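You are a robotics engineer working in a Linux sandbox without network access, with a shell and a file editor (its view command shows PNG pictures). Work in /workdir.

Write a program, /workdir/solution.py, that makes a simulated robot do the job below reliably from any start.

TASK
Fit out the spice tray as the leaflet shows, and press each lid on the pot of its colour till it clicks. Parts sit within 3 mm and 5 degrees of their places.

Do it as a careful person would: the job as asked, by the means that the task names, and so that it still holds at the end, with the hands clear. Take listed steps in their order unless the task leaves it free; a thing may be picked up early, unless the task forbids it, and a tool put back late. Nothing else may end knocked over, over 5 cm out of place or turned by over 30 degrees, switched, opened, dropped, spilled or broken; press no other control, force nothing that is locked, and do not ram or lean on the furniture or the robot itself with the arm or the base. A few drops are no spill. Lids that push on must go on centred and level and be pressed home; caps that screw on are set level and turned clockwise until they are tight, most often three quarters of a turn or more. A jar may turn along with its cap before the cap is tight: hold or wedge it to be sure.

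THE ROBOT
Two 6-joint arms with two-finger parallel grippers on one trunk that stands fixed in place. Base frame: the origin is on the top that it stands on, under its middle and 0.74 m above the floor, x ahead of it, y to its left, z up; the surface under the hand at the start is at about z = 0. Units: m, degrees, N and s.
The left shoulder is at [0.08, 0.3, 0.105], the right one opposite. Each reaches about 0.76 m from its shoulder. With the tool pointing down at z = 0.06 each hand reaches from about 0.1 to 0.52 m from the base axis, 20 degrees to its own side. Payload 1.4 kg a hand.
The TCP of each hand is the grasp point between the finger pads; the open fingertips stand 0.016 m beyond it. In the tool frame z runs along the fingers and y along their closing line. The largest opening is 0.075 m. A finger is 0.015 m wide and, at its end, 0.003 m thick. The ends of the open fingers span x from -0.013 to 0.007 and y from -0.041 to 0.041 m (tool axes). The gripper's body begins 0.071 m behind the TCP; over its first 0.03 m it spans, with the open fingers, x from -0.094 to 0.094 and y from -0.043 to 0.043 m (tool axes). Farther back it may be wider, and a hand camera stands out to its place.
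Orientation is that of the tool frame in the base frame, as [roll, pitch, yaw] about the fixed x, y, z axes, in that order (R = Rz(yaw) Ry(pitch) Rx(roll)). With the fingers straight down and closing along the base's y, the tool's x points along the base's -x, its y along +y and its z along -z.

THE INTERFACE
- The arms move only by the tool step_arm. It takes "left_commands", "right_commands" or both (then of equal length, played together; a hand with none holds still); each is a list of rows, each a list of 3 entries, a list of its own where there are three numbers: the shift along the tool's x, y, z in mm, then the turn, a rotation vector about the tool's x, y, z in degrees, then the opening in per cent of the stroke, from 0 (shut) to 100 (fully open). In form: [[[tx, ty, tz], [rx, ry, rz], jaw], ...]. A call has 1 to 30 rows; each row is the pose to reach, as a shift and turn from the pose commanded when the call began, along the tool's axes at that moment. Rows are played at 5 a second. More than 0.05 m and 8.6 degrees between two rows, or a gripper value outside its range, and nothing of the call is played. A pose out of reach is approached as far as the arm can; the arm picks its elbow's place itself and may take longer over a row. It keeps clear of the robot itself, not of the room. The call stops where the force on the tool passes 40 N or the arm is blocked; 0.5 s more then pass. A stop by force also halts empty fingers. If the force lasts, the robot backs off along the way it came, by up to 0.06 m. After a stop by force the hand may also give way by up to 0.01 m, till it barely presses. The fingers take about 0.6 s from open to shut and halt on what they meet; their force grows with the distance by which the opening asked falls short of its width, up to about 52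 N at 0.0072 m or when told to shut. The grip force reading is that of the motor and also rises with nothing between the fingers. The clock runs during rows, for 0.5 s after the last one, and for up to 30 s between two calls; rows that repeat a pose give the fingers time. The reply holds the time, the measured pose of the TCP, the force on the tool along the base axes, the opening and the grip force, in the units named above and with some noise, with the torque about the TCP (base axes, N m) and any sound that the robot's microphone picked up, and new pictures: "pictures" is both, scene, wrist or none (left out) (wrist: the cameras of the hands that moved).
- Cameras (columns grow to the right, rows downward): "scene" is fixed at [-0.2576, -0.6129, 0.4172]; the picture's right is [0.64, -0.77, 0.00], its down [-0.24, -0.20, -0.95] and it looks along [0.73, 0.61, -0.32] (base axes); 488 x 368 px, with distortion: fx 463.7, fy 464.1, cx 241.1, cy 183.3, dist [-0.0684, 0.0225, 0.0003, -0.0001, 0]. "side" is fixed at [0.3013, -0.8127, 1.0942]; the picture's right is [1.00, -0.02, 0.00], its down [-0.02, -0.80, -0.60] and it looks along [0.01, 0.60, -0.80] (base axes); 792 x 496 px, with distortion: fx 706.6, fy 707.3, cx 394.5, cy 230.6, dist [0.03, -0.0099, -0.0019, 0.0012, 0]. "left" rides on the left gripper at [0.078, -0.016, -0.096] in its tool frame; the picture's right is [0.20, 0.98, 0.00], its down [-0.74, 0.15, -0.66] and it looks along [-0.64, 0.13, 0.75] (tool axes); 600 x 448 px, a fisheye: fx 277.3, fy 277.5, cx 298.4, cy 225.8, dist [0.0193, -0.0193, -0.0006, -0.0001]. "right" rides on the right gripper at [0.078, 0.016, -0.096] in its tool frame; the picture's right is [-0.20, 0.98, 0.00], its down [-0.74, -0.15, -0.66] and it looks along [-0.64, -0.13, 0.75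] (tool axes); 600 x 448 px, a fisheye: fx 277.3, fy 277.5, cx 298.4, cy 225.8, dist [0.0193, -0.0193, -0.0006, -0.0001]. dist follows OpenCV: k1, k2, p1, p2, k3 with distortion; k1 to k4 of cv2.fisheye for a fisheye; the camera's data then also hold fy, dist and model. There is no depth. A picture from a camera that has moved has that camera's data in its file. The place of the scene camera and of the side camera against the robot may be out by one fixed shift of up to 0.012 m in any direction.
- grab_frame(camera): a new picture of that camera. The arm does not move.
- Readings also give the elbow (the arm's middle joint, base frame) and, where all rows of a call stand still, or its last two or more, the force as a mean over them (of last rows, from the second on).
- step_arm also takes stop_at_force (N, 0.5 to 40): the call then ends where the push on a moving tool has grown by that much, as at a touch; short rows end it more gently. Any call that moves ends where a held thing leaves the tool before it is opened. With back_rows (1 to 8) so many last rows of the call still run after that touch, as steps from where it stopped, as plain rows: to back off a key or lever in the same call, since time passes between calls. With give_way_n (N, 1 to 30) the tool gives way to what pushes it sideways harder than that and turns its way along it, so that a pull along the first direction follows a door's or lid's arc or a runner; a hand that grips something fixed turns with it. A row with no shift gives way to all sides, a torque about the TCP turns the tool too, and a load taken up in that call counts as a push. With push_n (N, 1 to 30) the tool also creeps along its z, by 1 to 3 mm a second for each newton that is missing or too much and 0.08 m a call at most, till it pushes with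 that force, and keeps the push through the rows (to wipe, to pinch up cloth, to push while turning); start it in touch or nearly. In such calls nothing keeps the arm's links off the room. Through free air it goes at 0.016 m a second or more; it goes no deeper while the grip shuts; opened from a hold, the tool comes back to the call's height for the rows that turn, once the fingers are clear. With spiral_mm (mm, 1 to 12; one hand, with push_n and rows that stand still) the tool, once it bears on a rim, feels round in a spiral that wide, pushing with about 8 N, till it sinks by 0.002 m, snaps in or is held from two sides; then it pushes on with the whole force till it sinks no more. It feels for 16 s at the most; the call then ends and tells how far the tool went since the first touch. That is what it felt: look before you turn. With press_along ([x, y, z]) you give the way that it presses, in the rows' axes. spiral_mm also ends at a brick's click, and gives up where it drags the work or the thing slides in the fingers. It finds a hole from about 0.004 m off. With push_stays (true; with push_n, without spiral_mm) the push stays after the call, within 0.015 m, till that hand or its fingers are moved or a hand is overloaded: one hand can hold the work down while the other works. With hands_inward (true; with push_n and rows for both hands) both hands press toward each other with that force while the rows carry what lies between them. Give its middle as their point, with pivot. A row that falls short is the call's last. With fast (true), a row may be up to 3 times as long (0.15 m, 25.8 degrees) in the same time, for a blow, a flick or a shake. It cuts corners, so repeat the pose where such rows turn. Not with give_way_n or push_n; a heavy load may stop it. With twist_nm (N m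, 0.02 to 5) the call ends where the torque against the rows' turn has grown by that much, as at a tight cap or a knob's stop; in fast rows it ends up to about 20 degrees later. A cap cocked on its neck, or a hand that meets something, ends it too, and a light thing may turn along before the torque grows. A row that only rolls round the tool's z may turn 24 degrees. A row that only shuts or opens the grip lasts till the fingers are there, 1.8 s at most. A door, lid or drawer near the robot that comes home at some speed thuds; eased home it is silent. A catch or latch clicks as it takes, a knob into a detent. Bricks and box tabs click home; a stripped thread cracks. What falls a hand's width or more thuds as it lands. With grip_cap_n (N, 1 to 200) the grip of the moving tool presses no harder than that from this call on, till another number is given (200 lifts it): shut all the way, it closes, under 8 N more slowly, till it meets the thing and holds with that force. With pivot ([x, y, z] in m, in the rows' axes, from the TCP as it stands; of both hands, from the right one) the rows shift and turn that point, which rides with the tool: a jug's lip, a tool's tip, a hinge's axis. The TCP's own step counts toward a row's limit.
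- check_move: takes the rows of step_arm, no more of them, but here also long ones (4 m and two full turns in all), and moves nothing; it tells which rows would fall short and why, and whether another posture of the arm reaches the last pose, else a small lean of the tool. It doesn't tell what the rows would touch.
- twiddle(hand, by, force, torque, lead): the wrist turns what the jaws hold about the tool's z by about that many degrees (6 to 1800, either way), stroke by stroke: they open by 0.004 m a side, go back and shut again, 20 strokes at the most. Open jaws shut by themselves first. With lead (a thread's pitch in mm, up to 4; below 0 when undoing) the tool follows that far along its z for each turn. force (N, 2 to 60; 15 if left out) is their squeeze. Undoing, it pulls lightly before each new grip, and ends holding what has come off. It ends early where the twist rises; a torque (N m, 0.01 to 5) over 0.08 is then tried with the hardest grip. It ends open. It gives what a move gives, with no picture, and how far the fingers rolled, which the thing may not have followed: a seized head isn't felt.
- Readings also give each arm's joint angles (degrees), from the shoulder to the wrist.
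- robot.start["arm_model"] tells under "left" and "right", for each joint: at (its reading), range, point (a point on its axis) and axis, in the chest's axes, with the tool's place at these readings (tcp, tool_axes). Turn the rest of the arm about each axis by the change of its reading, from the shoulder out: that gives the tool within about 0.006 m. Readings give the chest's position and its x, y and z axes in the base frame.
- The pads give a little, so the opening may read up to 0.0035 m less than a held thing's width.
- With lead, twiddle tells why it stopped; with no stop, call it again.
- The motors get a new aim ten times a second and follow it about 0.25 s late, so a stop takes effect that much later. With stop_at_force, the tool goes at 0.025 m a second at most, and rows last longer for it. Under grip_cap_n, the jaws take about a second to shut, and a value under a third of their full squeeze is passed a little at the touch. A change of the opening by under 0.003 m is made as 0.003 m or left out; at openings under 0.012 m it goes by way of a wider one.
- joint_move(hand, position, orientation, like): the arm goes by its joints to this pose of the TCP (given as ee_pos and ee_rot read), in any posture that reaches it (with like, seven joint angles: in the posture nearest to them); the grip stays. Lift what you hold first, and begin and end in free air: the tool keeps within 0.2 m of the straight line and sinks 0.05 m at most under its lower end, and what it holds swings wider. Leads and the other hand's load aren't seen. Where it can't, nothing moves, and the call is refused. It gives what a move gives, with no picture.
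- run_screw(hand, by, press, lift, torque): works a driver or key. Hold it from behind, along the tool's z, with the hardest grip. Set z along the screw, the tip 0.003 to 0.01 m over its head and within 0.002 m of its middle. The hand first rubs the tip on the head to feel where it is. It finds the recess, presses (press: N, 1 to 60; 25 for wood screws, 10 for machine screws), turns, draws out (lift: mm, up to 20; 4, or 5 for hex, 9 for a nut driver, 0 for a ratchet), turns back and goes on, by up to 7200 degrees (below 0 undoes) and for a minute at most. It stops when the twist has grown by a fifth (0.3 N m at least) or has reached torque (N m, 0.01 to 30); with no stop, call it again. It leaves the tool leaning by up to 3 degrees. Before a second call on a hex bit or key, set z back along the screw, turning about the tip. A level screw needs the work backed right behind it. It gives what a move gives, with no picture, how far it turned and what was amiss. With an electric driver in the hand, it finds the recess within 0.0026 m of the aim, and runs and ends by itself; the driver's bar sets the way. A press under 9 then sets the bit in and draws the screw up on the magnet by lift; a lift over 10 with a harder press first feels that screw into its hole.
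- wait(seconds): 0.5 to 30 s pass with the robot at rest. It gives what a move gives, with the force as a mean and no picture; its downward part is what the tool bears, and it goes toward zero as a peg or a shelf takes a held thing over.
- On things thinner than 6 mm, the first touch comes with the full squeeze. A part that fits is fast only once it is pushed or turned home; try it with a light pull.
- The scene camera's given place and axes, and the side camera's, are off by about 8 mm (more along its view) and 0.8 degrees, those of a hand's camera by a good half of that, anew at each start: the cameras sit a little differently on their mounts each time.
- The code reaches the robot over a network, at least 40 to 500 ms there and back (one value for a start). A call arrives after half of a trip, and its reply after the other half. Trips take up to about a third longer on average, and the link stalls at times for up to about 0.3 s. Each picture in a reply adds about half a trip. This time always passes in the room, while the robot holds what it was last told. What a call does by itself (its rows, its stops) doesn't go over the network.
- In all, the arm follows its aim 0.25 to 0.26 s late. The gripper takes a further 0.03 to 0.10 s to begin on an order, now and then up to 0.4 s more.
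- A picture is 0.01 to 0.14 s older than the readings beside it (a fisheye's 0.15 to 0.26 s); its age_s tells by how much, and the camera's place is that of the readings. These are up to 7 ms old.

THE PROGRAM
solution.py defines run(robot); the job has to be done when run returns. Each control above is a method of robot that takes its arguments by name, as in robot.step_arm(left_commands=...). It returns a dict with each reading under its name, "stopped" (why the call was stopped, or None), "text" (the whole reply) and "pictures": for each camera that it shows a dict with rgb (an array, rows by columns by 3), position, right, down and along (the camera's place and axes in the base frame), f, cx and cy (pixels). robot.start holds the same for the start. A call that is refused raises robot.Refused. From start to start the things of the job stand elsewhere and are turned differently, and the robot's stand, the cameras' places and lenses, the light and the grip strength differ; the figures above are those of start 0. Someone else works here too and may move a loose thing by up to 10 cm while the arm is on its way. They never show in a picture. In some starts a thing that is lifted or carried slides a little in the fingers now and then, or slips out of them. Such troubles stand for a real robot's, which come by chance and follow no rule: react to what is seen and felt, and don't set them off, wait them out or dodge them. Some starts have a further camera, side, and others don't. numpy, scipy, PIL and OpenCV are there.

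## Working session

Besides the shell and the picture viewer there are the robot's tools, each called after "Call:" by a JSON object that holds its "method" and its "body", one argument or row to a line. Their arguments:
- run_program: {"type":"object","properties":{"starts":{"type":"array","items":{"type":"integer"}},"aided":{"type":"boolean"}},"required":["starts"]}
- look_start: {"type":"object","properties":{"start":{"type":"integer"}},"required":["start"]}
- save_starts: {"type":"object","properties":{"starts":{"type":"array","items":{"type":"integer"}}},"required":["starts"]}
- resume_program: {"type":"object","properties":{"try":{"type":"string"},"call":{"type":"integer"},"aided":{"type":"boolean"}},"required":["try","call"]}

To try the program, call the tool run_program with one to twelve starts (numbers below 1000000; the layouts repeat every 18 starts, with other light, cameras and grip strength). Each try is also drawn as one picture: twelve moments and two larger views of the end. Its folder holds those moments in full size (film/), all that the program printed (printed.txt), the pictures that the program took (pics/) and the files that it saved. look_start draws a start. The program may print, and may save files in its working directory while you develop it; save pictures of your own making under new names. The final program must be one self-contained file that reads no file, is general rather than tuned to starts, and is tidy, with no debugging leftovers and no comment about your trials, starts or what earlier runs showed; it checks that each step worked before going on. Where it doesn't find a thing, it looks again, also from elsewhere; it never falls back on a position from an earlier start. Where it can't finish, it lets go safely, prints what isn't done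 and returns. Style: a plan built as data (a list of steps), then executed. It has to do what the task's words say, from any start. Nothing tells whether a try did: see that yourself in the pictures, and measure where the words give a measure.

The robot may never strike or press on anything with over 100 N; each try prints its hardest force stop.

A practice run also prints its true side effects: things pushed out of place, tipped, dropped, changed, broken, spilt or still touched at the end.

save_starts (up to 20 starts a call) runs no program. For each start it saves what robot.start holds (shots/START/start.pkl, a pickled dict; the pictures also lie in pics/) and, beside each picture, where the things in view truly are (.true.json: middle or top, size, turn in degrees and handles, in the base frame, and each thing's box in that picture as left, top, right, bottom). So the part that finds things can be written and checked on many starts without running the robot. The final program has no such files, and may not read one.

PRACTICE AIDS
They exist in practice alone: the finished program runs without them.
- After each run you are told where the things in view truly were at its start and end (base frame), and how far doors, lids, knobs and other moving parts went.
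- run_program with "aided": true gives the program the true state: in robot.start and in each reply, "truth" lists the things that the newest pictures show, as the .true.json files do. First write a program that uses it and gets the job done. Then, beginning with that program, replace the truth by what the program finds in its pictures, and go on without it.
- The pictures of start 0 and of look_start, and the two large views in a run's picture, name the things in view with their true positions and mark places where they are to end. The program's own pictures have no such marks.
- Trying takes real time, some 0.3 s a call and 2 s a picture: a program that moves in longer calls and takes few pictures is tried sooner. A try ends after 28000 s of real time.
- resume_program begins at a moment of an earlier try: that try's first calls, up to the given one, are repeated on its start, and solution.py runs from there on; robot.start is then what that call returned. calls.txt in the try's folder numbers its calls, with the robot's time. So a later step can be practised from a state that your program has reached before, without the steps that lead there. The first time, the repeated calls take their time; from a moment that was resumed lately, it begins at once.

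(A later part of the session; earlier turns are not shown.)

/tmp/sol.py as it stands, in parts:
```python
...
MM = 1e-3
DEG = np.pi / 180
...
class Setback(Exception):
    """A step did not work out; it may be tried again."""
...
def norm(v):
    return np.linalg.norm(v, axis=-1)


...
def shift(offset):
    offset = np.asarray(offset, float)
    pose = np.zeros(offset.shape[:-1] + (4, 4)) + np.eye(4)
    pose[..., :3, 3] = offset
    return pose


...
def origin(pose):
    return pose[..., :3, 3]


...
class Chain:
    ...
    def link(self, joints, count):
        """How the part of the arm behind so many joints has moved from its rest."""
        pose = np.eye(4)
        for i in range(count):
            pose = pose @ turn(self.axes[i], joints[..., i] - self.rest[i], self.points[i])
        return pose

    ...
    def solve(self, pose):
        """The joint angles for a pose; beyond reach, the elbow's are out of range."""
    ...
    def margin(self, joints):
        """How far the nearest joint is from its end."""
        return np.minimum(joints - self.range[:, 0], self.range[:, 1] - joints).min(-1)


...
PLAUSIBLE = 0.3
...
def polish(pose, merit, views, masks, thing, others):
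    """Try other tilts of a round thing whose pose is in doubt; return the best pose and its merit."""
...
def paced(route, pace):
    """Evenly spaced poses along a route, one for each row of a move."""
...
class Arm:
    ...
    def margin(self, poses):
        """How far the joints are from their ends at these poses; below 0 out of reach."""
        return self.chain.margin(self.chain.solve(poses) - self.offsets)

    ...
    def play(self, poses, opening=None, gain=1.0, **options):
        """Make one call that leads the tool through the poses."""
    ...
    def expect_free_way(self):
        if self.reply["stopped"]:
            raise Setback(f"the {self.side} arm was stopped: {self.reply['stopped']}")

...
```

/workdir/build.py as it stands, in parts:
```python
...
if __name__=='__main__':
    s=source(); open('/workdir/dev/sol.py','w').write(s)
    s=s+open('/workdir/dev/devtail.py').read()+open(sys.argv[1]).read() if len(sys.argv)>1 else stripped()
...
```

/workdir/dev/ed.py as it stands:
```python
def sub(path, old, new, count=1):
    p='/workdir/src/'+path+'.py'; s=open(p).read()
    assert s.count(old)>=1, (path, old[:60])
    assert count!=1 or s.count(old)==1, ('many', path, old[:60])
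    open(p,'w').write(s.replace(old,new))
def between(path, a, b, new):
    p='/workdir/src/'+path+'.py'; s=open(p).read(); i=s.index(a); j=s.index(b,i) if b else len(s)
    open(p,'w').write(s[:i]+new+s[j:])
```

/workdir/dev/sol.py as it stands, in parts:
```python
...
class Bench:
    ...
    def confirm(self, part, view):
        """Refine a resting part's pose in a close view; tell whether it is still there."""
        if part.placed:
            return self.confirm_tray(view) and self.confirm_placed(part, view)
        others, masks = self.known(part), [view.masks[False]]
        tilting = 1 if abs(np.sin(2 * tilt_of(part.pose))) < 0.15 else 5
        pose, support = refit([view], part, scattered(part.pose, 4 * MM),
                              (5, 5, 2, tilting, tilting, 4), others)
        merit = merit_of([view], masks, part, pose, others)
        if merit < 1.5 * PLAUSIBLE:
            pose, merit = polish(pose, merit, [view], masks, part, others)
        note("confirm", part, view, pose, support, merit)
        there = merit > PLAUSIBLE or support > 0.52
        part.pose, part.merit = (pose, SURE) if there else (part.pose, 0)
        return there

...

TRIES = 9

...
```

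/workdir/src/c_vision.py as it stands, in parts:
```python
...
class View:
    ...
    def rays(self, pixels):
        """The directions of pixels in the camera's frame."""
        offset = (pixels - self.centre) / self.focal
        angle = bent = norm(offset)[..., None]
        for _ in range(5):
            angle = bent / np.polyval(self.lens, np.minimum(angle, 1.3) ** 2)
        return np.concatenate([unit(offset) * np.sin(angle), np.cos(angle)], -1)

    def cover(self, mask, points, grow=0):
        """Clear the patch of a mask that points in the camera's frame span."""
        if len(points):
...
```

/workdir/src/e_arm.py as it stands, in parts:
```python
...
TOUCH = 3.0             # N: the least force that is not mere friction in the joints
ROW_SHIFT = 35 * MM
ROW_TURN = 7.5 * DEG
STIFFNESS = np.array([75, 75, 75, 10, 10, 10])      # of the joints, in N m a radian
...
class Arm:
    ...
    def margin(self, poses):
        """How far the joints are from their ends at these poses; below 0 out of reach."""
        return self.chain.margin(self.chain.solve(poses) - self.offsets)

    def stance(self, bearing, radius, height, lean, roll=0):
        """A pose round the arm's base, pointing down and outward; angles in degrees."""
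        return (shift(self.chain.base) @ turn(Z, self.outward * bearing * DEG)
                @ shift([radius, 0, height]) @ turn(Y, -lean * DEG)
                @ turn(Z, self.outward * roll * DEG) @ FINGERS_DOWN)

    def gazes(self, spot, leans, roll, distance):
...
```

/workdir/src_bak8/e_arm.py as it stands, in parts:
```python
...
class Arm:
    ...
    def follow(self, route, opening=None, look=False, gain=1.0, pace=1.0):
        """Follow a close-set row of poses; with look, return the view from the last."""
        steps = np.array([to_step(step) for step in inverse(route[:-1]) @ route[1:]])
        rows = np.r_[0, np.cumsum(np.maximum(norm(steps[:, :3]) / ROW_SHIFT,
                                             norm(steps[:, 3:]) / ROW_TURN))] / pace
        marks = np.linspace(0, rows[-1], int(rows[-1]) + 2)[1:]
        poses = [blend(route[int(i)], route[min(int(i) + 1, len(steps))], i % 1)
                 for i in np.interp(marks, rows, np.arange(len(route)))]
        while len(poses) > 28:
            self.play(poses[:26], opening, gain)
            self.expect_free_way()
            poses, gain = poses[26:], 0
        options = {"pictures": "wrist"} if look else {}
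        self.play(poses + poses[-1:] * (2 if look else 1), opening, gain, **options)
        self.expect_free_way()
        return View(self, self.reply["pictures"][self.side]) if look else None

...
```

View /workdir/pics/m.png

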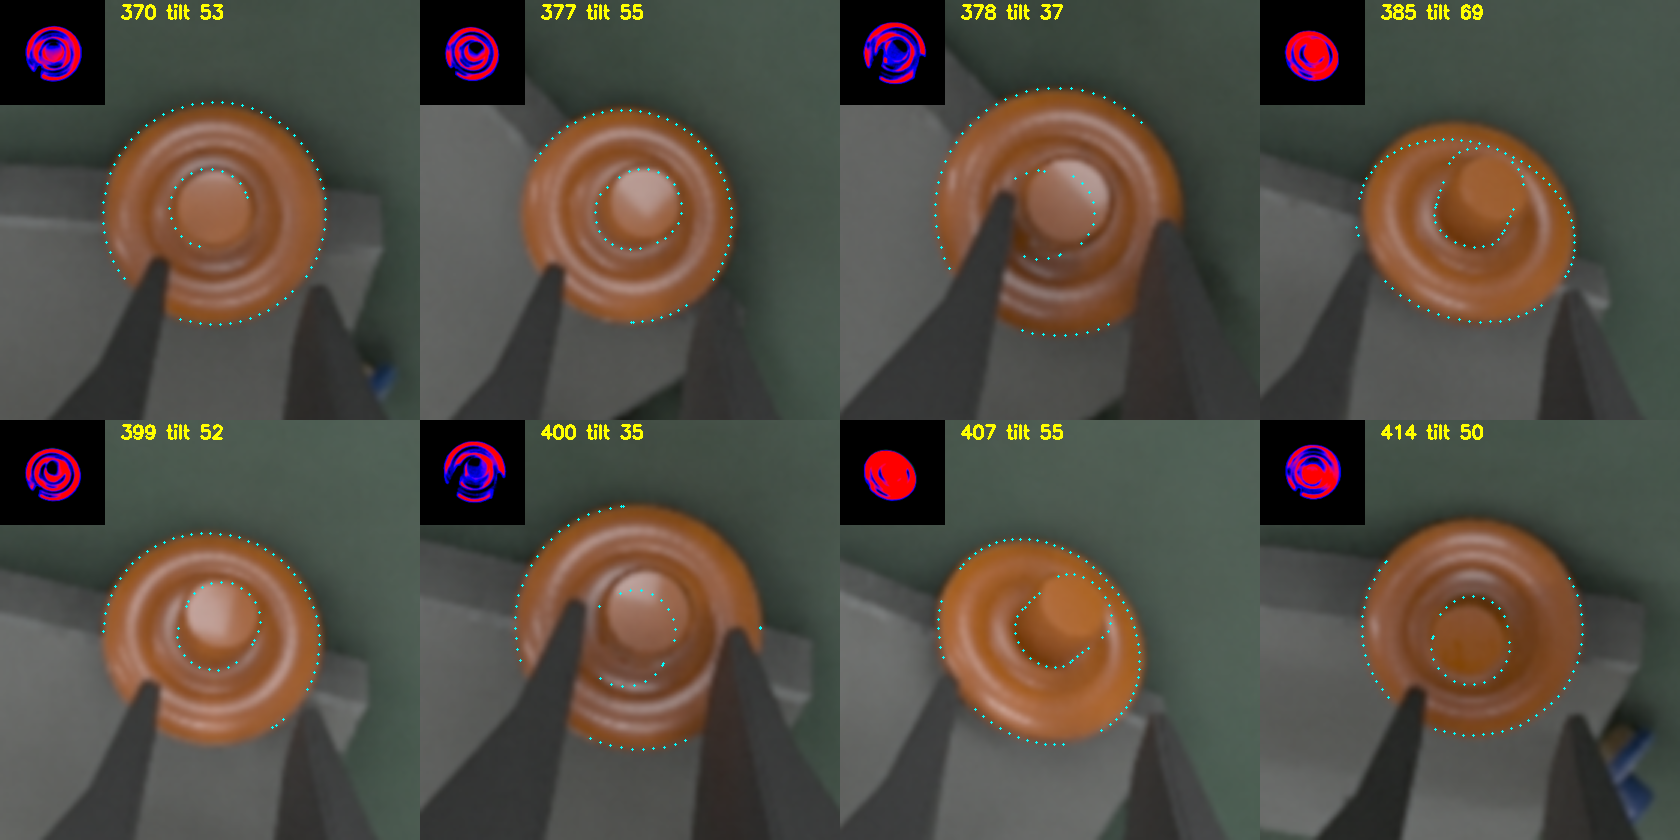

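```bash
cd /workdir && cat > /tmp/e.py <<'EOF'
import sys; sys.path.insert(0,'/workdir/dev')
from ed import *
sub('h_bench','''        if merit < 1.5 * PLAUSIBLE:
            pose, merit = polish(''','''        if merit < 1.5 * PLAUSIBLE and support < 0.7:
            pose, merit = polish(''')
sub('j_plan','TRIES = 9','TRIES = 12')
sub('e_arm','''        """How far the joints are from their ends at these poses; below 0 out of reach."""
        return self.chain.margin(self.chain.solve(poses) - self.offsets)
''','''        """How far the joints are from their ends at these poses; below 0 out of reach.

        Each mm that is left between the hand's camera and the shoulder counts as a degree.
        """
        joints = self.chain.solve(poses)
        shoulder = origin(self.chain.link(joints, 1) @ shift(self.chain.points[1]))
        room = norm(origin(poses @ self.mount) - shoulder) - SHOULDER_RADIUS
        return np.minimum(self.chain.margin(joints - self.offsets), room * DEG / MM)
''')
sub('e_arm','''ROW_SHIFT = 35 * MM
''','''SHOULDER_RADIUS = 68 * MM
ROW_SHIFT = 35 * MM
''')
sub('e_arm','''        for _ in range(5):
            if len(poses) > 28:
                self.play(poses[:26], opening, gain)
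                self.expect_free_way()
                poses, gain = paced(np.array([self.target, *poses[26:]]), pace), 0
''','''        while len(poses) > 28:
            self.play(poses[:26], opening, gain)
            self.expect_free_way()
            rest = paced(np.array([self.target, *poses[26:]]), pace)
            if len(rest) > len(poses) - 5:
                raise Setback(f"the {self.side} arm is in its own way")
            poses, gain = rest, 0
''')
EOF
python /tmp/e.py; n=$(grep -n "checkpoint s12" runs/043_start113/dev.txt | cut -d: -f1); tail -n +$n runs/043_start113/dev.txt | awk '/checkpoint s13/{exit} {print}' | grep "placed\|press\|SETB\|grasp\|plan\|put\|aside\|measure" | awk '/measure/{last=$0; next} {if ($0~/press 2 /) {print; getline; print} else print}' | cut -c1-120 | head -60
```

```text
[268 t0] plan green lid ('left', np.float64(1.8))
[272 t554] grasp miss [ 0.07  0.01  2.27 -0.   -0.06  0.45] width 0.014 60.0
[273 t555] put 1.2218996404521896
[275 t562] placed green pot l moved [ 0.5  0.1  0.   0.  -0.   0. ] z 10.7 tilt 0.2 [0.75]
[290 t589] press 2 [ 1.1 -1.9  3.1] False [-0.79 -0.17 -2.69 -0.04 -0.17  0.02]
[291 t590] measure [  4.69  -0.36   4.27   0.13 -15.82  -0.19] F [ 0.5 -1.7  2.5]
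[297 t603] press 2 [-0.1 -0.1  3.4] False [-0.53 -1.4  -4.52 -0.47 -0.02 -0.01]
[298 t604] measure [ 4.72 -0.92  4.69  0.52 -7.08  0.05] F [0.4 1.5 4.7]
[318 t629] press 2 [-0.2 -0.4  6. ] False [ 0.62  1.02 -5.56 -0.77  0.26  0.1 ]
[319 t630] measure [ 3.7   1.58  6.23  0.64  0.39 -0.07] F [ 0.5 -1.6  5.4]
[328 t642] press 2 [-0.6  0.4  2. ] False [ 0.02 -0.67 -1.86  0.08 -0.18  0.06]
[329 t643] measure [-3.22 -0.71  3.72 -0.14 -1.04 -0.16] F [0.  0.8 1.9]
[354 t672] press 2 [-0.3 -1.6  6.1] False [-0.49  0.67 -5.31 -0.68 -0.15  0.13]
[355 t673] measure [-0.03  3.63  5.77  0.75 -2.39 -0.06] F [ 0.7 -2.1  5.2]
[362 t683] press 2 [ 0.  -1.4  5.4] False [-0.26 -0.44 -5.83 -0.31  0.19  0.21]
[363 t684] measure [ 0.55 -3.13  5.72  0.22  0.27 -0.3 ] F [ 0.3 -1.6  5.7]
[364 t686] SETBACK the green lid does not go on its pot
[369 t692] put 1.5286287862911159
[371 t695] placed green pot l moved [ 1.8  3.1 -0.  -0.  -0.  -0. ] z 10.8 tilt 0.3 [0.7]
[379 t708] press 2 [ 0.5 -0.2  4.6] False [-0.01 -0.09 -2.72 -0.17  0.06 -0.28]
[380 t710] measure [ 0.82  0.05  3.3  -0.03 -3.36  0.2 ] F [ 0.9 -1.   4.3]
[385 t718] press 2 [-0.7  1.2  1.7] False [ 1.09  0.08 -4.69  0.01  0.34 -0.05]
[386 t719] measure [ 2.36 -0.26  5.11  0.28  0.56  0.03] F [-1.  -0.2  2.6]
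[402 t738] press 2 [-0.8 -1.2  7.5] False [ 0.15  0.39 -7.4  -0.5  -0.19 -0.14]
[403 t739] measure [ 5.36  0.73  7.76  0.35 -0.29 -0.01] F [-1.2 -0.2  7.5]
[420 t760] press 2 [ 0.9 -0.5  4.9] False [-1.37  0.8  -4.03 -0.39 -0.27 -0.03]
[421 t762] measure [-3.71  1.18  3.54  0.22  6.08  0.2 ] F [ 0.  -0.2  4.3]
[433 t780] press 2 [-1.   0.3  5.8] False [ 1.39  0.8  -6.06 -0.76 -0.   -0.25]
[434 t781] measure [ 0.53  2.79  7.6   1.09  0.3  -0.13] F [-0.1 -1.2  5.5]
[445 t797] press 2 [0.4 0.2 3.7] False [-0.39 -0.57 -2.56 -0.11 -0.19 -0.24]
[446 t798] measure [ 0.69 -3.23  3.39  0.04 -3.42  0.19] F [-0.1 -0.2  1.6]
[447 t800] SETBACK the green lid does not go on its pot
[452 t806] put 1.419028521855854
[454 t814] placed green pot l moved [-3.3  0.9 -0.  -0.  -0.  -0. ] z 10.1 tilt 0.2 [0.63]
[462 t827] press 2 [ 1.2 -0.6  2.7] False [-0.02  1.5  -0.24 -0.25 -0.1   0.21]
[463 t828] measure [ 0.71  1.49  0.68  0.31 -0.33 -0.26] F [0.  0.2 2.7]
[464 t831] press 21 [ 0.  -2.2 20.7] True [-0.53  2.17  4.31 -0.65 -0.01  0.11]
[465 t833] press 2 [ 0.4 -0.1  2.6] False [ 0.3   1.7   0.69 -0.16  0.2   0.19]
[466 t834] placed green lid l moved [ 0.1  0.1 -0.  -0.   0.  -0. ] z 46.6 tilt 0.4 [0.63]
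[471 t840] press 2 [-0.3 -0.1  1.8] False [-0.65 -0.1  -0.4  -0.41 -0.21  0.21]
[472 t842] placed green lid l moved [-0.1 -0.   0.  -0.   0.  -0. ] z 46.7 tilt 0.4 [0.62]
[475 t846] press 2 [-1.2  0.7  1.7] False [-0.47 -0.32 -0.14 -0.3   0.08 -0.  ]
[476 t847] placed green lid l moved [-0.   0.1  0.  -0.   0.  -0. ] z 46.6 tilt 0.5 [0.64]
```

```bash
cd /workdir && ls && wc -l src/*.py && python dev/lint.py 108 && cat dev/t_plan.py | head -80
```

```text
build.py
dev
pics
runs
shots
solution.py
src
src_bak10
src_bak5
src_bak6
src_bak7
src_bak8
src_bak9
start0
tools.py
   191 src/a_geometry.py
   243 src/b_shapes.py
   224 src/c_vision.py
   229 src/d_search.py
   234 src/e_arm.py
    51 src/f_calibration.py
   248 src/g_planning.py
   279 src/h_bench.py
   491 src/i_skills.py
    51 src/j_plan.py
  2241 total
unused top: set()
unused methods/attrs: set() set()
unused in edges {'eye'}
2209 lines
from off import *
import time
PLACES={'green':(56,28),'yellow':(0,28),'red':(-56,28),'black':(56,-28),'orange':(0,-28),'blue':(-56,-28)}
for s in map(int,sys.argv[1].split(',')):
    st=load(s); arms=[Arm(Fake(st),h) for h in ('left','right')]; T=[t for t in map(make,truth(s)) if t]
    tray=[t for t in T if t.kind=='tray'][0]; rack=[t for t in T if t.kind=='long divider'][0].centre*[1,1,0]
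    if np.cos(heading(tray.pose[:3,0])+45*DEG)<0: tray.pose=tray.pose@turn(Z,np.pi)
    B=[make_board(280),make_board(200)]; B[0].pose=shift(rack+[-.078,0,0]); B[1].pose=shift(rack+[-.083,-.492,0])
    leaf=make_leaflet(); leaf.pose=shift(rack+[.092,-.23,0])@turn(Z,90*DEG)@turn(X,30*DEG)
    for t in T:
        if t.t['tilt']>5:
            b=B[t.kind=='pot']; d=t.centre-b.centre; e=np.abs(d[:2])-b.corners.max(0)[:2]; out=np.eye(3)[e.argmax()]*np.sign(d[e.argmax()])
            if t.t['tilt']>80: out=rotate(turn(Z,(t.t['yaw']+90)*DEG),X)
            t.pose=shift(t.centre)@turn(np.cross(Z,out),t.t['tilt']*DEG)@shift(-t.middle)
    fix=B+[leaf,make_post([0,0,0],600)]+[make_post(a.chain.base,140) for a in arms]
    order=[t for t in T if t.kind=='long divider']+[t for t in T if t.kind=='short divider']+[t for k in ('pot','lid') for c in COLOURS for t in T if t.kind==k and t.colour==c]
    o=[];t0=time.time()
    for i,t in enumerate(order):
        g=tray.pose@(shift([0,0,.008]) if i==0 else shift([.056*i-.084,0,.008])@turn(Z,np.pi/2) if i<3 else shift(np.r_[PLACES[t.colour],8+37*(t.kind=='lid')]*MM))
        for k in range(3):
            close=[tray]+[x for x in T if x.placed and 'div' in x.kind]; oth=[x for x in T if x is not t and x not in close]+fix
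            G=g@spins(t,36); r=best_grasp(arms,t,(G,np.zeros(len(G))),close,oth,True)
            if r and r.cost<12: o.append('%s:%s%.0f/%.0f'%(t.name[0]+t.name.split()[1][0],r.arm.side[0],np.degrees(np.arctan2(-r.hold[0,2],-r.hold[2,2])),r.cost)); break
            R=resting_goals(arms,t,close+oth); r2=best_grasp(arms,t,R,[],close+oth,False)
            if not r2: o.append(t.name+' STUCK'+(' %.0f'%r.cost if r else '')); break
            c,p=best_puts(r2.arm,t,r2.hold[None],r2.width,R,[],close+oth); p=p[0]; tl=tilt_of(p)/DEG
            o.append('[%s t%d%s %s w%d phi%.0f ->(%.2f,%.2f) %.0f c%.0f]'%(t.name,tilt_of(t.pose)/DEG+.5,' d%.0f'%r.cost if r else '',r2.arm.side[0],r2.width/MM,np.degrees(np.arctan2(-r2.hold[0,2],-r2.hold[2,2])),*origin(p)[:2],tl,r2.cost))
            t.pose=p if tl>80 else shift([*origin(p)[:2],round(t.lowest(p),3)])
        t.pose=g; t.placed=True
    print(s,'%.0fs'%(time.time()-t0),*o)
```

```bash
cd /workdir && cat src/a_geometry.py src/b_shapes.py src/c_vision.py
```

```text
"""Fit out the spice tray: dividers, pots and lids, in the order of the leaflet.

The hands' cameras find every part by fitting solid models to the pictures.  Each
camera is calibrated against its own fingertips and each arm against the tray, and
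the last centimetres of every move are steered by what the camera shows.
Lengths are in metres and angles in radians unless a name or a comment says otherwise.
"""
from dataclasses import dataclass, replace
from operator import itemgetter

import cv2
import numpy as np
from scipy.optimize import least_squares
from scipy.spatial.transform import Rotation

MM = 1e-3
DEG = np.pi / 180
X, Y, Z = np.eye(3)
score_of = itemgetter(1)


class Setback(Exception):
    """A step did not work out; it may be tried again."""


# ---------------------------------------------------------------- poses
# A pose is a 4 x 4 matrix.  All helpers also take stacks of them.

def norm(v):
    return np.linalg.norm(v, axis=-1)


def unit(v):
    return v / (norm(v)[..., None] + 1e-12)


def dot(a, b):
    return (a * b).sum(-1)


def square_to(vector, axis):
    """The part of a vector that is square to an axis."""
    return vector - axis * dot(vector, axis)[..., None]


def shift(offset):
    offset = np.asarray(offset, float)
    pose = np.zeros(offset.shape[:-1] + (4, 4)) + np.eye(4)
    pose[..., :3, 3] = offset
    return pose


def turn(axis, angle, centre=(0, 0, 0)):
    """The turn by an angle about the line through a centre."""
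    vector = np.asarray(axis) * np.asarray(angle, float)[..., None]
    pose = np.zeros(vector.shape[:-1] + (4, 4)) + np.eye(4)
    matrices = Rotation.from_rotvec(vector.reshape(-1, 3)).as_matrix()
    pose[..., :3, :3] = matrices.reshape(vector.shape + (3,))
    return shift(centre) @ pose @ shift(-np.asarray(centre))


def inverse(pose):
    return np.linalg.inv(pose)


def origin(pose):
    return pose[..., :3, 3]


def rotate(pose, vector):
    return (pose[..., :3, :3] @ np.asarray(vector, float)[..., None])[..., 0]


def carry(pose, points):
    """Points (n x 3) of a pose's frame, in the outer frame."""
    return points @ np.swapaxes(pose[..., :3, :3], -1, -2) + origin(pose)[..., None, :]


def frame(axes, position):
    pose = shift(position)
    pose[:3, :3] = Rotation.from_matrix(axes).as_matrix()
    return pose


def from_step(step):
    """The pose for a shift and a rotation vector, six numbers in all."""
    return shift(step[:3]) @ turn(step[3:], 1.0)


def to_step(pose):
    return np.r_[origin(pose), Rotation.from_matrix(pose[:3, :3]).as_rotvec()]


def blend(start, end, share):
    """The pose a share of the straight way from start to end."""
    return start @ from_step(share * to_step(inverse(start) @ end))


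def distance_between(a, b):
    """How far apart two poses put points that lie a finger's length round their origins."""
    points = 40 * MM * np.r_[np.eye(3), -np.eye(3)]
    return norm(carry(a, points) - carry(b, points)).max(-1)


def angle_about(axis, a, b):
    return np.arctan2(dot(axis, np.cross(a, b)), dot(a, b) - dot(a, axis) * dot(b, axis))


def tilt_of(pose):
    return np.arccos(np.clip(pose[..., 2, 2], -1, 1))


def heading(vector):
    return np.arctan2(vector[..., 1], vector[..., 0])


def grid(*axes):
    """All combinations of the given values, as one flat array for each argument."""
    return [a.ravel() for a in np.meshgrid(*axes, indexing="ij")]


def along(corners, count=6):
    """Points on the lines from each corner to the next."""
    return np.concatenate(np.linspace(corners[:-1], corners[1:], count))


FINGERS_DOWN = turn(Y, np.pi)


# ---------------------------------------------------------------- kinematics

class Chain:
    """Closed-form kinematics of an arm: a swivel, three parallel hinges and a wrist."""

    def __init__(self, start, side):
        model = start["arm_model"][side]
        chest = frame(np.array(start["chest axes"]).T, start["chest position"])
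        used = [i for i, (low, high) in enumerate(model["range"]) if high > low]
        self.rest = np.radians(model["at"])[used]
        self.range = np.radians(model["range"])[used]
        points = carry(chest, np.array(model["point"])[used])
        axes = unit(rotate(chest, np.array(model["axis"])[used]))
        self.tool = chest @ frame(np.array(model["tool_axes"]).T, model["tcp"])
        # The model's figures are rounded: square them up, so that the closed form is exact.
        hinge = unit(square_to(axes[1], axes[0]))
        bend = unit(square_to(axes[4], hinge))
        self.axes = np.array([axes[0], hinge, hinge, hinge, bend, unit(square_to(axes[5], bend))])
        points[4:] = points[4] + bend * dot(points[5] - points[4], bend)
        self.points = points[0] + square_to(points - points[0], hinge)
        self.base, self.wrist = self.points[0] * [1, 1, 0], self.points[4]
        straight = self.rest[2] - angle_about(self.axes[1], *np.diff(self.points[1:4], axis=0))
        self.range[2, 0] = max(self.range[2, 0], straight + 18 * DEG)

    def link(self, joints, count):
        """How the part of the arm behind so many joints has moved from its rest."""
        pose = np.eye(4)
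        for i in range(count):
            pose = pose @ turn(self.axes[i], joints[..., i] - self.rest[i], self.points[i])
        return pose

    def forward(self, joints):
        return self.link(joints, 6) @ self.tool

    def solve(self, pose):
        """The joint angles for a pose; beyond reach, the elbow's are out of range."""
        swivel, hinge, _, _, bend, roll = self.axes
        shoulder, elbow, cuff = self.points[1:4]
        motion = pose @ inverse(self.tool)
        wrist = rotate(motion, self.wrist) + origin(motion)
        first = angle_about(swivel, self.wrist - self.base, wrist - self.base)
        motion = turn(swivel, -first, self.base) @ motion
        wrist = rotate(motion, self.wrist) + origin(motion)
        pointing = rotate(motion, roll)
        fifth = (np.arcsin(np.clip(dot(pointing, hinge), -1, 1)) - np.arcsin(dot(roll, hinge))
                 ) * np.sign(dot(np.cross(bend, roll), hinge))
        pitch = angle_about(hinge, roll, pointing)
        sixth = angle_about(roll, rotate(inverse(motion), hinge), rotate(turn(bend, -fifth), hinge))
        span = wrist - rotate(turn(hinge, pitch), self.wrist - cuff) - shoulder
        upper, fore = elbow - shoulder, cuff - elbow
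        cosine = (norm(span) ** 2 - norm(upper) ** 2 - norm(fore) ** 2) / (
            2 * norm(upper) * norm(fore))
        third = np.arccos(np.clip(cosine, -1, 1)) - angle_about(hinge, upper, fore)
        second = angle_about(hinge, upper + rotate(turn(hinge, third), fore), span)
        fourth = pitch - second - third
        return self.rest + np.stack([first, second, third, fourth, fifth, sixth], -1)

    def margin(self, joints):
        """How far the nearest joint is from its end."""
        return np.minimum(joints - self.range[:, 0], self.range[:, 1] - joints).min(-1)


# ---------------------------------------------------------------- solids
# Solids are given in mm.  Each tells where rays hit it, where its edges and faces lie
# and how far points are from it.

def spaced(low, high, step):
    """The middles of equal pieces of a range, each about a step long."""
    count = max(1, round((high - low) / step))
    return low + (np.arange(count) + 0.5) * (high - low) / count


class Block:
    def __init__(self, material, *ranges):
        self.material = material
        self.low, self.high = np.sort(ranges).T * MM

    def hit(self, eye, rays):
        """The depth at which each ray enters, and through which kind of face."""
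        ends = np.array([self.low - eye, self.high - eye])[:, None] / (rays + 1e-12)
        near, far = ends.min(0), ends.max(0)
        depth = near.max(-1)
        return np.where((depth > 0) & (depth < far.min(-1)), depth, FAR), near.argmax(-1)

    def edges(self, eye, step):
        """Points on the edges, with the edges' directions."""
        for axis in range(3):
            values = list(zip(self.low, self.high))
            values[axis] = spaced(*values[axis], step)
            points = np.stack(grid(*values), -1)
            yield points, np.eye(3)[axis] + 0 * points

    def faces(self, step):
        """Points on the faces, with normals as long as the areas that they stand for."""
        size = self.high - self.low
        for axis in range(3):
            for level, sign in ((self.low[axis], -1), (self.high[axis], 1)):
                values = [spaced(low, high, step) for low, high in zip(self.low, self.high)]
                values[axis] = [level]
                points = np.stack(grid(*values), -1)
                area = size.prod() / size[axis] / len(points)
                yield points, sign * area * np.eye(3)[axis] + 0 * points

    def distance(self, points):
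        beyond = np.maximum(self.low - points, points - self.high)
        return norm(np.maximum(beyond, 0)) + np.minimum(beyond.max(-1), 0)


class Tube:
    """An upright cylinder, maybe hollow.  A blunt upper edge shows only as an outline."""

    def __init__(self, material, radii, heights, blunt=False):
        self.material, self.blunt = material, blunt
        self.inner, self.outer = np.array(radii) * MM
        self.bottom, self.top = np.array(heights) * MM

    def hit(self, eye, rays):
        def crossings(radius):
            square = dot(rays[:, :2], rays[:, :2]) + 1e-12
            middle = -rays[:, :2] @ eye[:2] / square
            gap = middle ** 2 - (eye[:2] @ eye[:2] - radius ** 2) / square
            half = np.sqrt(abs(gap)) * np.sign(gap)
            return middle - half, middle + half

        caps = (np.array([[self.bottom], [self.top]]) - eye[2]) / (rays[:, 2] + 1e-12)
        wall_in, wall_out = crossings(self.outer)
        bore_in, bore_out = crossings(self.inner)
        depth = np.maximum(caps.min(0), wall_in)
        in_bore = (bore_in < depth) & (depth < bore_out)
        face = np.where(in_bore, 1, np.where(wall_in < depth, 2, 0))
        depth = np.where(in_bore, bore_out, depth)
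        return np.where((depth > 0) & (depth < np.minimum(caps.max(0), wall_out)), depth, FAR), face

    @staticmethod
    def circle(radius, step):
        angles = spaced(0, 2 * np.pi, min(step / radius, 0.8))
        return np.stack([np.cos(angles), np.sin(angles), 0 * angles], -1)

    def edges(self, eye, step):
        for radius in filter(None, (self.inner, self.outer)):
            spokes = self.circle(radius, step)
            shown = spokes[spokes @ eye < radius] if self.blunt else spokes
            yield radius * spokes + self.bottom * Z, np.cross(Z, spokes)
            yield radius * shown + self.top * Z, np.cross(Z, shown)
        if norm(eye[:2]) > self.outer:
            aside = np.arccos(self.outer / norm(eye[:2]))
            angles, heights = grid(heading(eye) + np.array([-aside, aside]),
                                   spaced(self.bottom, self.top, step))
            points = np.stack([self.outer * np.cos(angles), self.outer * np.sin(angles), heights], -1)
            yield points, Z + 0 * points

    def faces(self, step):
        spokes = self.circle(self.outer, step)
        heights = spaced(self.bottom, self.top, step)
        area = 2 * np.pi * self.outer * (self.top - self.bottom) / len(spokes) / len(heights)
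        for height in heights:
            yield self.outer * spokes + height * Z, area * spokes
        radii = spaced(self.inner, self.outer, step)
        for radius in radii:
            spokes = self.circle(radius, step)
            area = 2 * np.pi * radius * (self.outer - self.inner) / len(spokes) / len(radii)
            for height, sign in ((self.bottom, -1), (self.top, 1)):
                yield radius * spokes + height * Z, sign * area * Z + 0 * spokes

    def distance(self, points):
        beyond = np.stack([norm(points[..., :2]) - self.outer,
                           np.maximum(self.bottom - points[..., 2], points[..., 2] - self.top)], -1)
        return norm(np.maximum(beyond, 0)) + np.minimum(beyond.max(-1), 0)


class Thing:
    """A rigid thing.  Its frame lies in the middle of its underside, with z up.

    The solids show it as it is; the hull is a plainer form without hollows.
    """

    def __init__(self, kind, colour, solids, hull, step):
        self.kind, self.colour, self.solids, self.hull = kind, colour, solids, hull
        self.round = isinstance(hull[0], Tube)
        self.name = f"{colour} {kind}" if colour in COLOURS else kind
        self.step = step * MM
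        self.pose, self.merit = None, 0.0
        self.placed = kind == "tray"    # whether it is the tray or has its place in it
        self.dropped = False            # whether it has fallen, and so may lie in or on the tray
        self.tried = []         # the tool's poses in attempts to take it, and the cost of a repeat
        self.skin = []
        for solid in hull:
            points, normals = map(np.concatenate, zip(*solid.faces(2.5 * self.step)))
            bare = self.distance(points + 0.2 * MM * unit(normals)) > 0
            self.skin.append((solid.material, points[bare], normals[bare]))
        self.corners = np.concatenate([points for solid in hull
                                       for points, _ in solid.edges(Z, 2.5 * self.step)])
        self.middle = (self.corners.min(0) + self.corners.max(0)) / 2
        self.radius = norm(self.corners - self.middle).max()

    @property
    def centre(self):
        return origin(self.pose @ shift(self.middle))

    def distance(self, points):
        return np.min([solid.distance(points) for solid in self.hull], 0)

    def lowest(self, poses):
        return carry(poses, self.corners)[..., 2].min(-1)

    def rested(self, poses, level):
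        """The poses, raised or lowered till the thing rests on a level."""
        return shift(Z * (level - self.lowest(poses))[..., None]) @ poses

    def cast(self, eye, rays):
        """For rays in the thing's frame: the depth, the material and the kind of face met."""
        depths, faces = map(np.array, zip(*(solid.hit(eye, rays) for solid in self.solids)))
        first, each = depths.argmin(0), np.arange(len(rays))
        materials = np.array([MATERIALS.index(solid.material) for solid in self.solids])
        met = depths[first, each] < FAR
        return depths[first, each], np.where(met, materials[first], 0), faces[first, each] * met


# ---------------------------------------------------------------- the parts

FAR = 9.0
COLOURS = ("green", "yellow", "red", "black", "orange", "blue")
MATERIALS = ("unknown", "wood", "hollow", "tray", "any wood", "paper", "board", "hand") + COLOURS
BOARD_TOP = 18 * MM
TRAY_FLOOR = 8 * MM
TRAY_TOP = 36 * MM
CELL_PITCH = 56 * MM
POT_HEIGHT = 42 * MM
PLUG_DEPTH = 5 * MM     # how far a closed lid reaches into its pot


def make_tray():
    solids = [Block("tray", (-86, 86), (-58, 58), (1, 8.3))]
    hull = [Block("any wood", (-82, 82), (-54, 54), (0, 36))]
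    for s in (-1, 1):
        hull += [Block("tray", (-91, 91), (s * 54, s * 63), (0, 36)),
                 Block("tray", (s * 82, s * 91), (-54, 54), (0, 36))]
        solids += [Block("tray", (-91, 91), (s * 58, s * 63), (1, 36)),
                   Block("tray", (s * 86, s * 91), (-58, 58), (1, 36))]
        solids += [Block("tray", span, (s * 54, s * 58), (8, 36))
                   for span in ((-86, -30.3), (-25.7, 25.7), (30.3, 86))]
        solids += [Block("tray", (s * 82, s * 86), span, (8, 36))
                   for span in ((-54, -2.3), (2.3, 54))]
    return Thing("tray", "tray", solids, hull, 5)


def make_divider(kind):
    if kind == "long divider":
        half, whole, notched = 85.5, (0, 14), (14, 28)
        spans = ((-half, -30.3), (-25.7, 25.7), (30.3, half))
    else:
        half, whole, notched = 57.5, (14, 28), (0, 14)
        spans = ((-half, -2.3), (2.3, half))
    solids = [Block("wood", (-half, half), (-2, 2), whole)]
    solids += [Block("wood", span, (-2, 2), notched) for span in spans]
    return Thing(kind, "wood", solids, [Block("wood", (-half, half), (-2, 2), (0, 28))], 2.5)


def make_pot(colour):
    rim = Tube("wood", (17.65, 21.8), (35, 42))
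    solids = [rim, Tube(colour, (17.8, 21.8), (0.8, 35)), Tube(colour, (0, 17.8), (0.8, 2)),
              Tube("hollow", (17.64, 17.8), (2, 41.99)), Tube("hollow", (0, 17.8), (2, 4))]
    hull = [rim, Tube(colour, (0, 21.8), (0, 35)), Tube("hollow", (0, 17.65), (35, 42))]
    return Thing("pot", colour, solids, hull, 2.5)


def make_lid(colour):
    solids = [Tube("wood", (0, 17.3), (0, 6)), Tube(colour, (0, 22.1), (6, 9.6), blunt=True),
              Tube(colour, (0, 7.2), (9.6, 22.4), blunt=True)]
    return Thing("lid", colour, solids, solids, 2)


def make_board(depth):
    slab = [Block("board", (-depth / 2, depth / 2), (-121, 121), (0, 18))]
    return Thing("board", "board", slab, slab, 8)


def make_leaflet():
    sheet = [Block("paper", (-210, 210), (-3, 3), (0, 300))]
    return Thing("leaflet", "paper", sheet, sheet, 12)


def make_box():
    """The open wooden box beside the boards; its frame lies in its corner nearest to the trunk."""
    blocks = [Block("any wood", (0, 240), (-360, 0), (0, 90)),
              Block("any wood", (228, 300), (-360, 0), (90, 330))]
    return Thing("box", "any wood", blocks, blocks, 12)


def make_post(position, height):
    """The foot of an arm or of the trunk, with a column up to a height in mm."""
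    column = [Tube("hand", (0, 55), (0, 100)), Tube("hand", (0, 30), (100, height))]
    post = Thing("post", "hand", column, column, 10)
    post.pose = shift(position)
    return post


def make_plate(position):
    """The plate on which an arm stands."""
    slab = [Block("hand", (-42, 42), (-106, 106), (0, 10))]
    plate = Thing("plate", "hand", slab, slab, 10)
    plate.pose = shift(position)
    return plate


# ---------------------------------------------------------------- pictures

IMAGE_RADIUS = 282      # pixels: the part of a fisheye's picture that is of use


class View:
    """A picture of a hand's camera, with the state of the arm when it was taken."""

    def __init__(self, arm, picture):
        self.arm, self.joints, self.width = arm, arm.joints, arm.width
        self.correction = np.eye(4)
        self.focal = np.array([picture["f"], picture["fy"]])
        self.centre = np.array([picture["cx"], picture["cy"]])
        self.lens = np.r_[picture["dist"][::-1], 1]
        self.image = cv2.GaussianBlur(picture["rgb"].astype(np.float32), (0, 0), 0.6)
        self.image *= arm.balance
        self.masks = {held: self.open_to(held) for held in (False, True)}
        self.likeness = classify(self.image, self.masks[False])

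    @property
    def tool(self):
        return self.arm.chain.forward(self.joints + self.arm.offsets)

    @property
    def pose(self):
        return self.correction @ self.tool @ self.arm.mount

    def project(self, points):
        """The pixels of points that are given in the camera's frame."""
        aside = np.hypot(points[..., 0], points[..., 1]) + 1e-12
        angle = np.arctan2(aside, points[..., 2])
        bent = angle * np.polyval(self.lens, np.minimum(angle, 1.3) ** 2)
        return points[..., :2] * (bent / aside)[..., None] * self.focal + self.centre

    def rays(self, pixels):
        """The directions of pixels in the camera's frame."""
        offset = (pixels - self.centre) / self.focal
        angle = bent = norm(offset)[..., None]
        for _ in range(5):
            angle = bent / np.polyval(self.lens, np.minimum(angle, 1.3) ** 2)
        return np.concatenate([unit(offset) * np.sin(angle), np.cos(angle)], -1)

    def cover(self, mask, points, grow=0):
        """Clear the patch of a mask that points in the camera's frame span."""
        if len(points):
            outline = cv2.convexHull(self.project(points).round().astype(np.int32))
            cv2.fillConvexPoly(mask, outline, 0)
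            cv2.polylines(mask, [outline], True, 0, 1 + 2 * grow)

    def open_to(self, held=False):
        """1 where the hand does not hide the room (or a thing that it holds), else 0."""
        mask = np.zeros(self.image.shape[:2], np.float32)
        cv2.circle(mask, tuple(self.centre.round().astype(int)), IMAGE_RADIUS, 1, -1)
        mask[[0, -1]] = mask[:, [0, -1]] = 0
        for part in hand_screens(self.width, held):
            self.cover(mask, carry(inverse(self.arm.mount), part), 2)
        return mask


def sample(image, pixels):
    """An image's values at pixels, with bytes taken as shares of 255; 0 outside it."""
    flat = pixels.reshape(-1, pixels.shape[-2], 2).astype(np.float32)
    values = cv2.remap(image, flat[..., 0], flat[..., 1], cv2.INTER_LINEAR)
    full = np.float32(255 if image.dtype == np.uint8 else 1)
    return values.reshape(pixels.shape[:-1] + image.shape[2:]) / full


# How each material looks.  Glow grows with saturation and brightness; tint is saturation
# without the noise of dark pixels; shade is brightness, without highlights, against that around.
LOOKS = {
    "wood": dict(hue=(29, 48), saturation=(0.28, 0.58), brightness=(0.27, 9)),
    "hollow": dict(hue=(28.5, 42), saturation=(0.44, 9), brightness=(-1, 0.38)),
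    "tray": dict(hue=(16, 28.5), saturation=(0.42, 9), glow=(-1, 0.96)),
    "any wood": dict(hue=(-15, 58), saturation=(0.28, 9)),
    "paper": dict(saturation=(-1, 0.17), brightness=(0.5, 9)),
    "board": dict(saturation=(-1, 0.25), greenness=(-1, 0.11), brightness=(0.17, 0.47)),
    "green": dict(hue=(105, 150), saturation=(0.31, 9)),
    "yellow": dict(hue=(39, 58), saturation=(0.52, 9), glow=(0.85, 9)),
    "red": dict(hue=(-15, 12), saturation=(0.3, 9)),
    "black": dict(tint=(-1, 0.15), shade=(-1, 0.64)),
    "orange": dict(hue=(12, 30), saturation=(0.4, 9), glow=(0.92, 9)),
    "blue": dict(hue=(200, 240), saturation=(0.3, 9))}
SOFTNESS = dict(hue=5, saturation=0.1, brightness=0.12, glow=0.12, tint=0.08, shade=0.25,
                greenness=0.08)


def classify(image, mask):
    """For each material, how much each pixel looks like it, from 0 to 255."""
    hue, saturation, value = cv2.split(cv2.cvtColor(image / 255, cv2.COLOR_RGB2HSV))
    around = cv2.blur(value * mask, (141, 141)) / (cv2.blur(mask, (141, 141)) + 1e-6)
    traits = dict(hue=(hue + 60) % 360 - 60, saturation=saturation, brightness=value,
                  glow=saturation + 0.6 * value, tint=saturation * value / (value + 0.05),
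                  greenness=image @ np.float32([-0.5, 1, -0.5]) / (255 * value + 1),
                  shade=cv2.morphologyEx(value, cv2.MORPH_OPEN, np.ones((5, 5))) / (around + 1e-6))
    return {material: cv2.convertScaleAbs(np.prod([
        np.clip(0.5 + np.minimum(traits[name] - low, high - traits[name]) / SOFTNESS[name], 0, 1)
        for name, (low, high) in look.items()], 0), alpha=255) for material, look in LOOKS.items()}


# ---------------------------------------------------------------- fitting models to pictures

def pixel_normals(view, local, points, tangents):
    """The pixels of edge points, and the directions across the edges there."""
    pixels = view.project(carry(local, points))
    ahead = unit(view.project(carry(local, points + 0.1 * MM * tangents)) - pixels)
    return pixels, ahead[:, ::-1] * [1, -1]


def hidden(view, rays, depths, others, motion):
    """Which points (rays in the camera's frame, and depths) lie behind other things.

    The things in the tray are taken along by a motion.
    """
    behind = np.zeros(len(rays), bool)
    for other in others:
        camera = inverse(motion @ other.pose if other.placed else other.pose) @ view.pose
        towards, turned = other.middle - origin(camera), rotate(camera, rays)
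        near = norm(np.cross(turned, towards)) < other.radius
        if near.any():
            behind[near] |= other.cast(origin(camera), turned[near])[0] < depths[near] - MM
    return behind


def visible_edges(view, thing, pose, others):
    """Points on the edges that a view shows clearly, their directions and the two materials."""
    local = inverse(view.pose) @ pose
    eye = origin(inverse(local))
    points, tangents = map(np.concatenate, zip(*(
        edge for solid in thing.solids for edge in solid.edges(eye, thing.step))))
    pixels, across = pixel_normals(view, local, points, tangents)
    probes = view.rays(pixels + np.array([-1.5, -0.04, 0.04, 1.5])[:, None, None] * across)
    depth, material, face = (values.reshape(4, -1) for values in
                             thing.cast(eye, probes.reshape(-1, 3) @ local[:3, :3]))
    sharp = thing.colour != "wood"      # a divider's edges are rounded: only its outline is clear
    surface, distance = 3 * material + face * sharp, norm(points - eye)
    keep = ((abs(depth[1:3].min(0) - distance) < 2 * MM)
            & ((surface[1] != surface[2]) | sharp & (abs(depth[1] - depth[2]) > 3 * MM))
            & (surface[0] == surface[1]) & (surface[2] == surface[3])
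            & (sample(view.masks[thing is view.arm.load], pixels) > 0.9))
    motion = pose @ inverse(thing.pose) if thing.kind == "tray" and thing.pose is not None else np.eye(4)
    keep[keep] = ~hidden(view, probes[1, keep], distance[keep], others, motion)
    return points[keep], tangents[keep], material[1:3, keep]


def seek_edges(view, pixels, across, sides, span):
    """How far from each pixel its edge lies, and how clear it is.

    Over a wide span the edge is where the expected materials meet, over a narrow one
    where the colour changes most.
    """
    offsets = np.arange(-span - 2, span + 2.1, 0.5)
    lines = pixels[:, None] + offsets[:, None] * across[:, None]
    if span > 3:
        profile = sum(sample(view.likeness[MATERIALS[m]], lines)
                      * (1.0 * (sides[1] == m) - (sides[0] == m))[:, None]
                      for m in set(sides.ravel()) - {0}) + 0 * lines[..., 0]
        strength = sum(np.roll(profile, -k, 1) - np.roll(profile, k, 1) for k in (2, 4)) / 1.5
    else:
        sideways = (across[:, ::-1] * [1, -1])[:, None]
        profile = sum(sample(view.image, lines + k * sideways) for k in (-1, 0, 1)) / 3
        strength = (norm(np.roll(profile, -1, 1) - np.roll(profile, 1, 1))
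                    / (norm(profile) + 100) - 0.012) / 0.04
    best = 4 + (strength * np.exp(-0.5 * (offsets / span) ** 2))[:, 4:-4].argmax(1)
    before, peak, after = (strength[np.arange(len(best)), best + k] for k in (-1, 0, 1))
    refined = np.clip((after - before) / np.maximum(2 * peak - before - after, 1e-6), -2, 2)
    return offsets[best] + refined / 4, np.clip(peak, 0, 1)


def fit_edges(views, edges_of, pose, anchor, spread, spans):
    """Move a pose till its edges lie on those in the views.

    The spread tells how far the pose may be out along and about the anchor's axes.
    Returns the pose and the share of its edges that the views bear out.
    """
    step, stiffness = np.zeros(6), np.diag(np.array(spread) ** -2.0)
    for span in spans:
        poses = np.array([anchor @ from_step(step + nudge) @ inverse(anchor) @ pose
                          for nudge in 1e-4 * np.eye(7, 6, -1)])
        found = []
        for view in views:
            local = inverse(view.pose) @ poses
            points, tangents, sides = edges_of(view, poses[0])
            if len(points):
                pixels, across = pixel_normals(view, local[0], points, tangents)
                slopes = dot(view.project(carry(local[1:], points)) - pixels, across).T / 1e-4
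                found.append((slopes, *seek_edges(view, pixels, across, sides, span)))
        if sum(len(part[0]) for part in found) < 20:
            return pose, 0.0
        slopes, gaps, clarity = map(np.concatenate, zip(*found))
        change = np.zeros(6)
        for width in span * np.array([1, 0.6, 0.4, 0.3, 0.2, 0.2, 0.2, 0.2]):
            weights = clarity / (1 + ((gaps - slopes @ change) / width) ** 2) / (span / 2) ** 2
            change = np.linalg.solve(slopes.T * weights @ slopes + stiffness,
                                     slopes.T * weights @ gaps - stiffness @ step)
        step += change
    support = np.mean(clarity * (abs(gaps - slopes @ change) < 0.4 * span))
    return anchor @ from_step(step) @ inverse(anchor) @ pose, support


def fit(views, thing, pose, spread, others, spans, axes=np.eye(4)):
    """Fit a thing to views; the spread is in mm and degrees, along and about the given axes."""
    anchor = frame(axes[:3, :3], origin(pose @ shift(thing.middle)))
    return fit_edges(views, lambda view, now: visible_edges(view, thing, now, others), pose,
                     anchor, np.array(spread) * np.repeat([MM, DEG], 3), spans)


def refit(views, thing, guesses, spread, others, axes=np.eye(4)):
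    """Fit a thing to close views from guess after guess, till two fits agree on a good pose."""
    fits = []
    for guess in guesses:
        fits += [fit(views, thing, guess, spread, others, spans, axes)
                 for spans in ((12, 7, 4, 3, 2, 2), (3, 3, 3, 2, 2))]
        fits.sort(key=score_of, reverse=True)
        (best, support), (rival, _) = fits[:2]
        if support > 0.7 and norm(origin(best - rival)) < MM:
            break
    return fits[0]


def scattered(pose, radius):
    """A pose, and a ring of poses round it."""
    return shift(np.r_[[0 * Z], radius * Tube.circle(1, 1)]) @ pose
```

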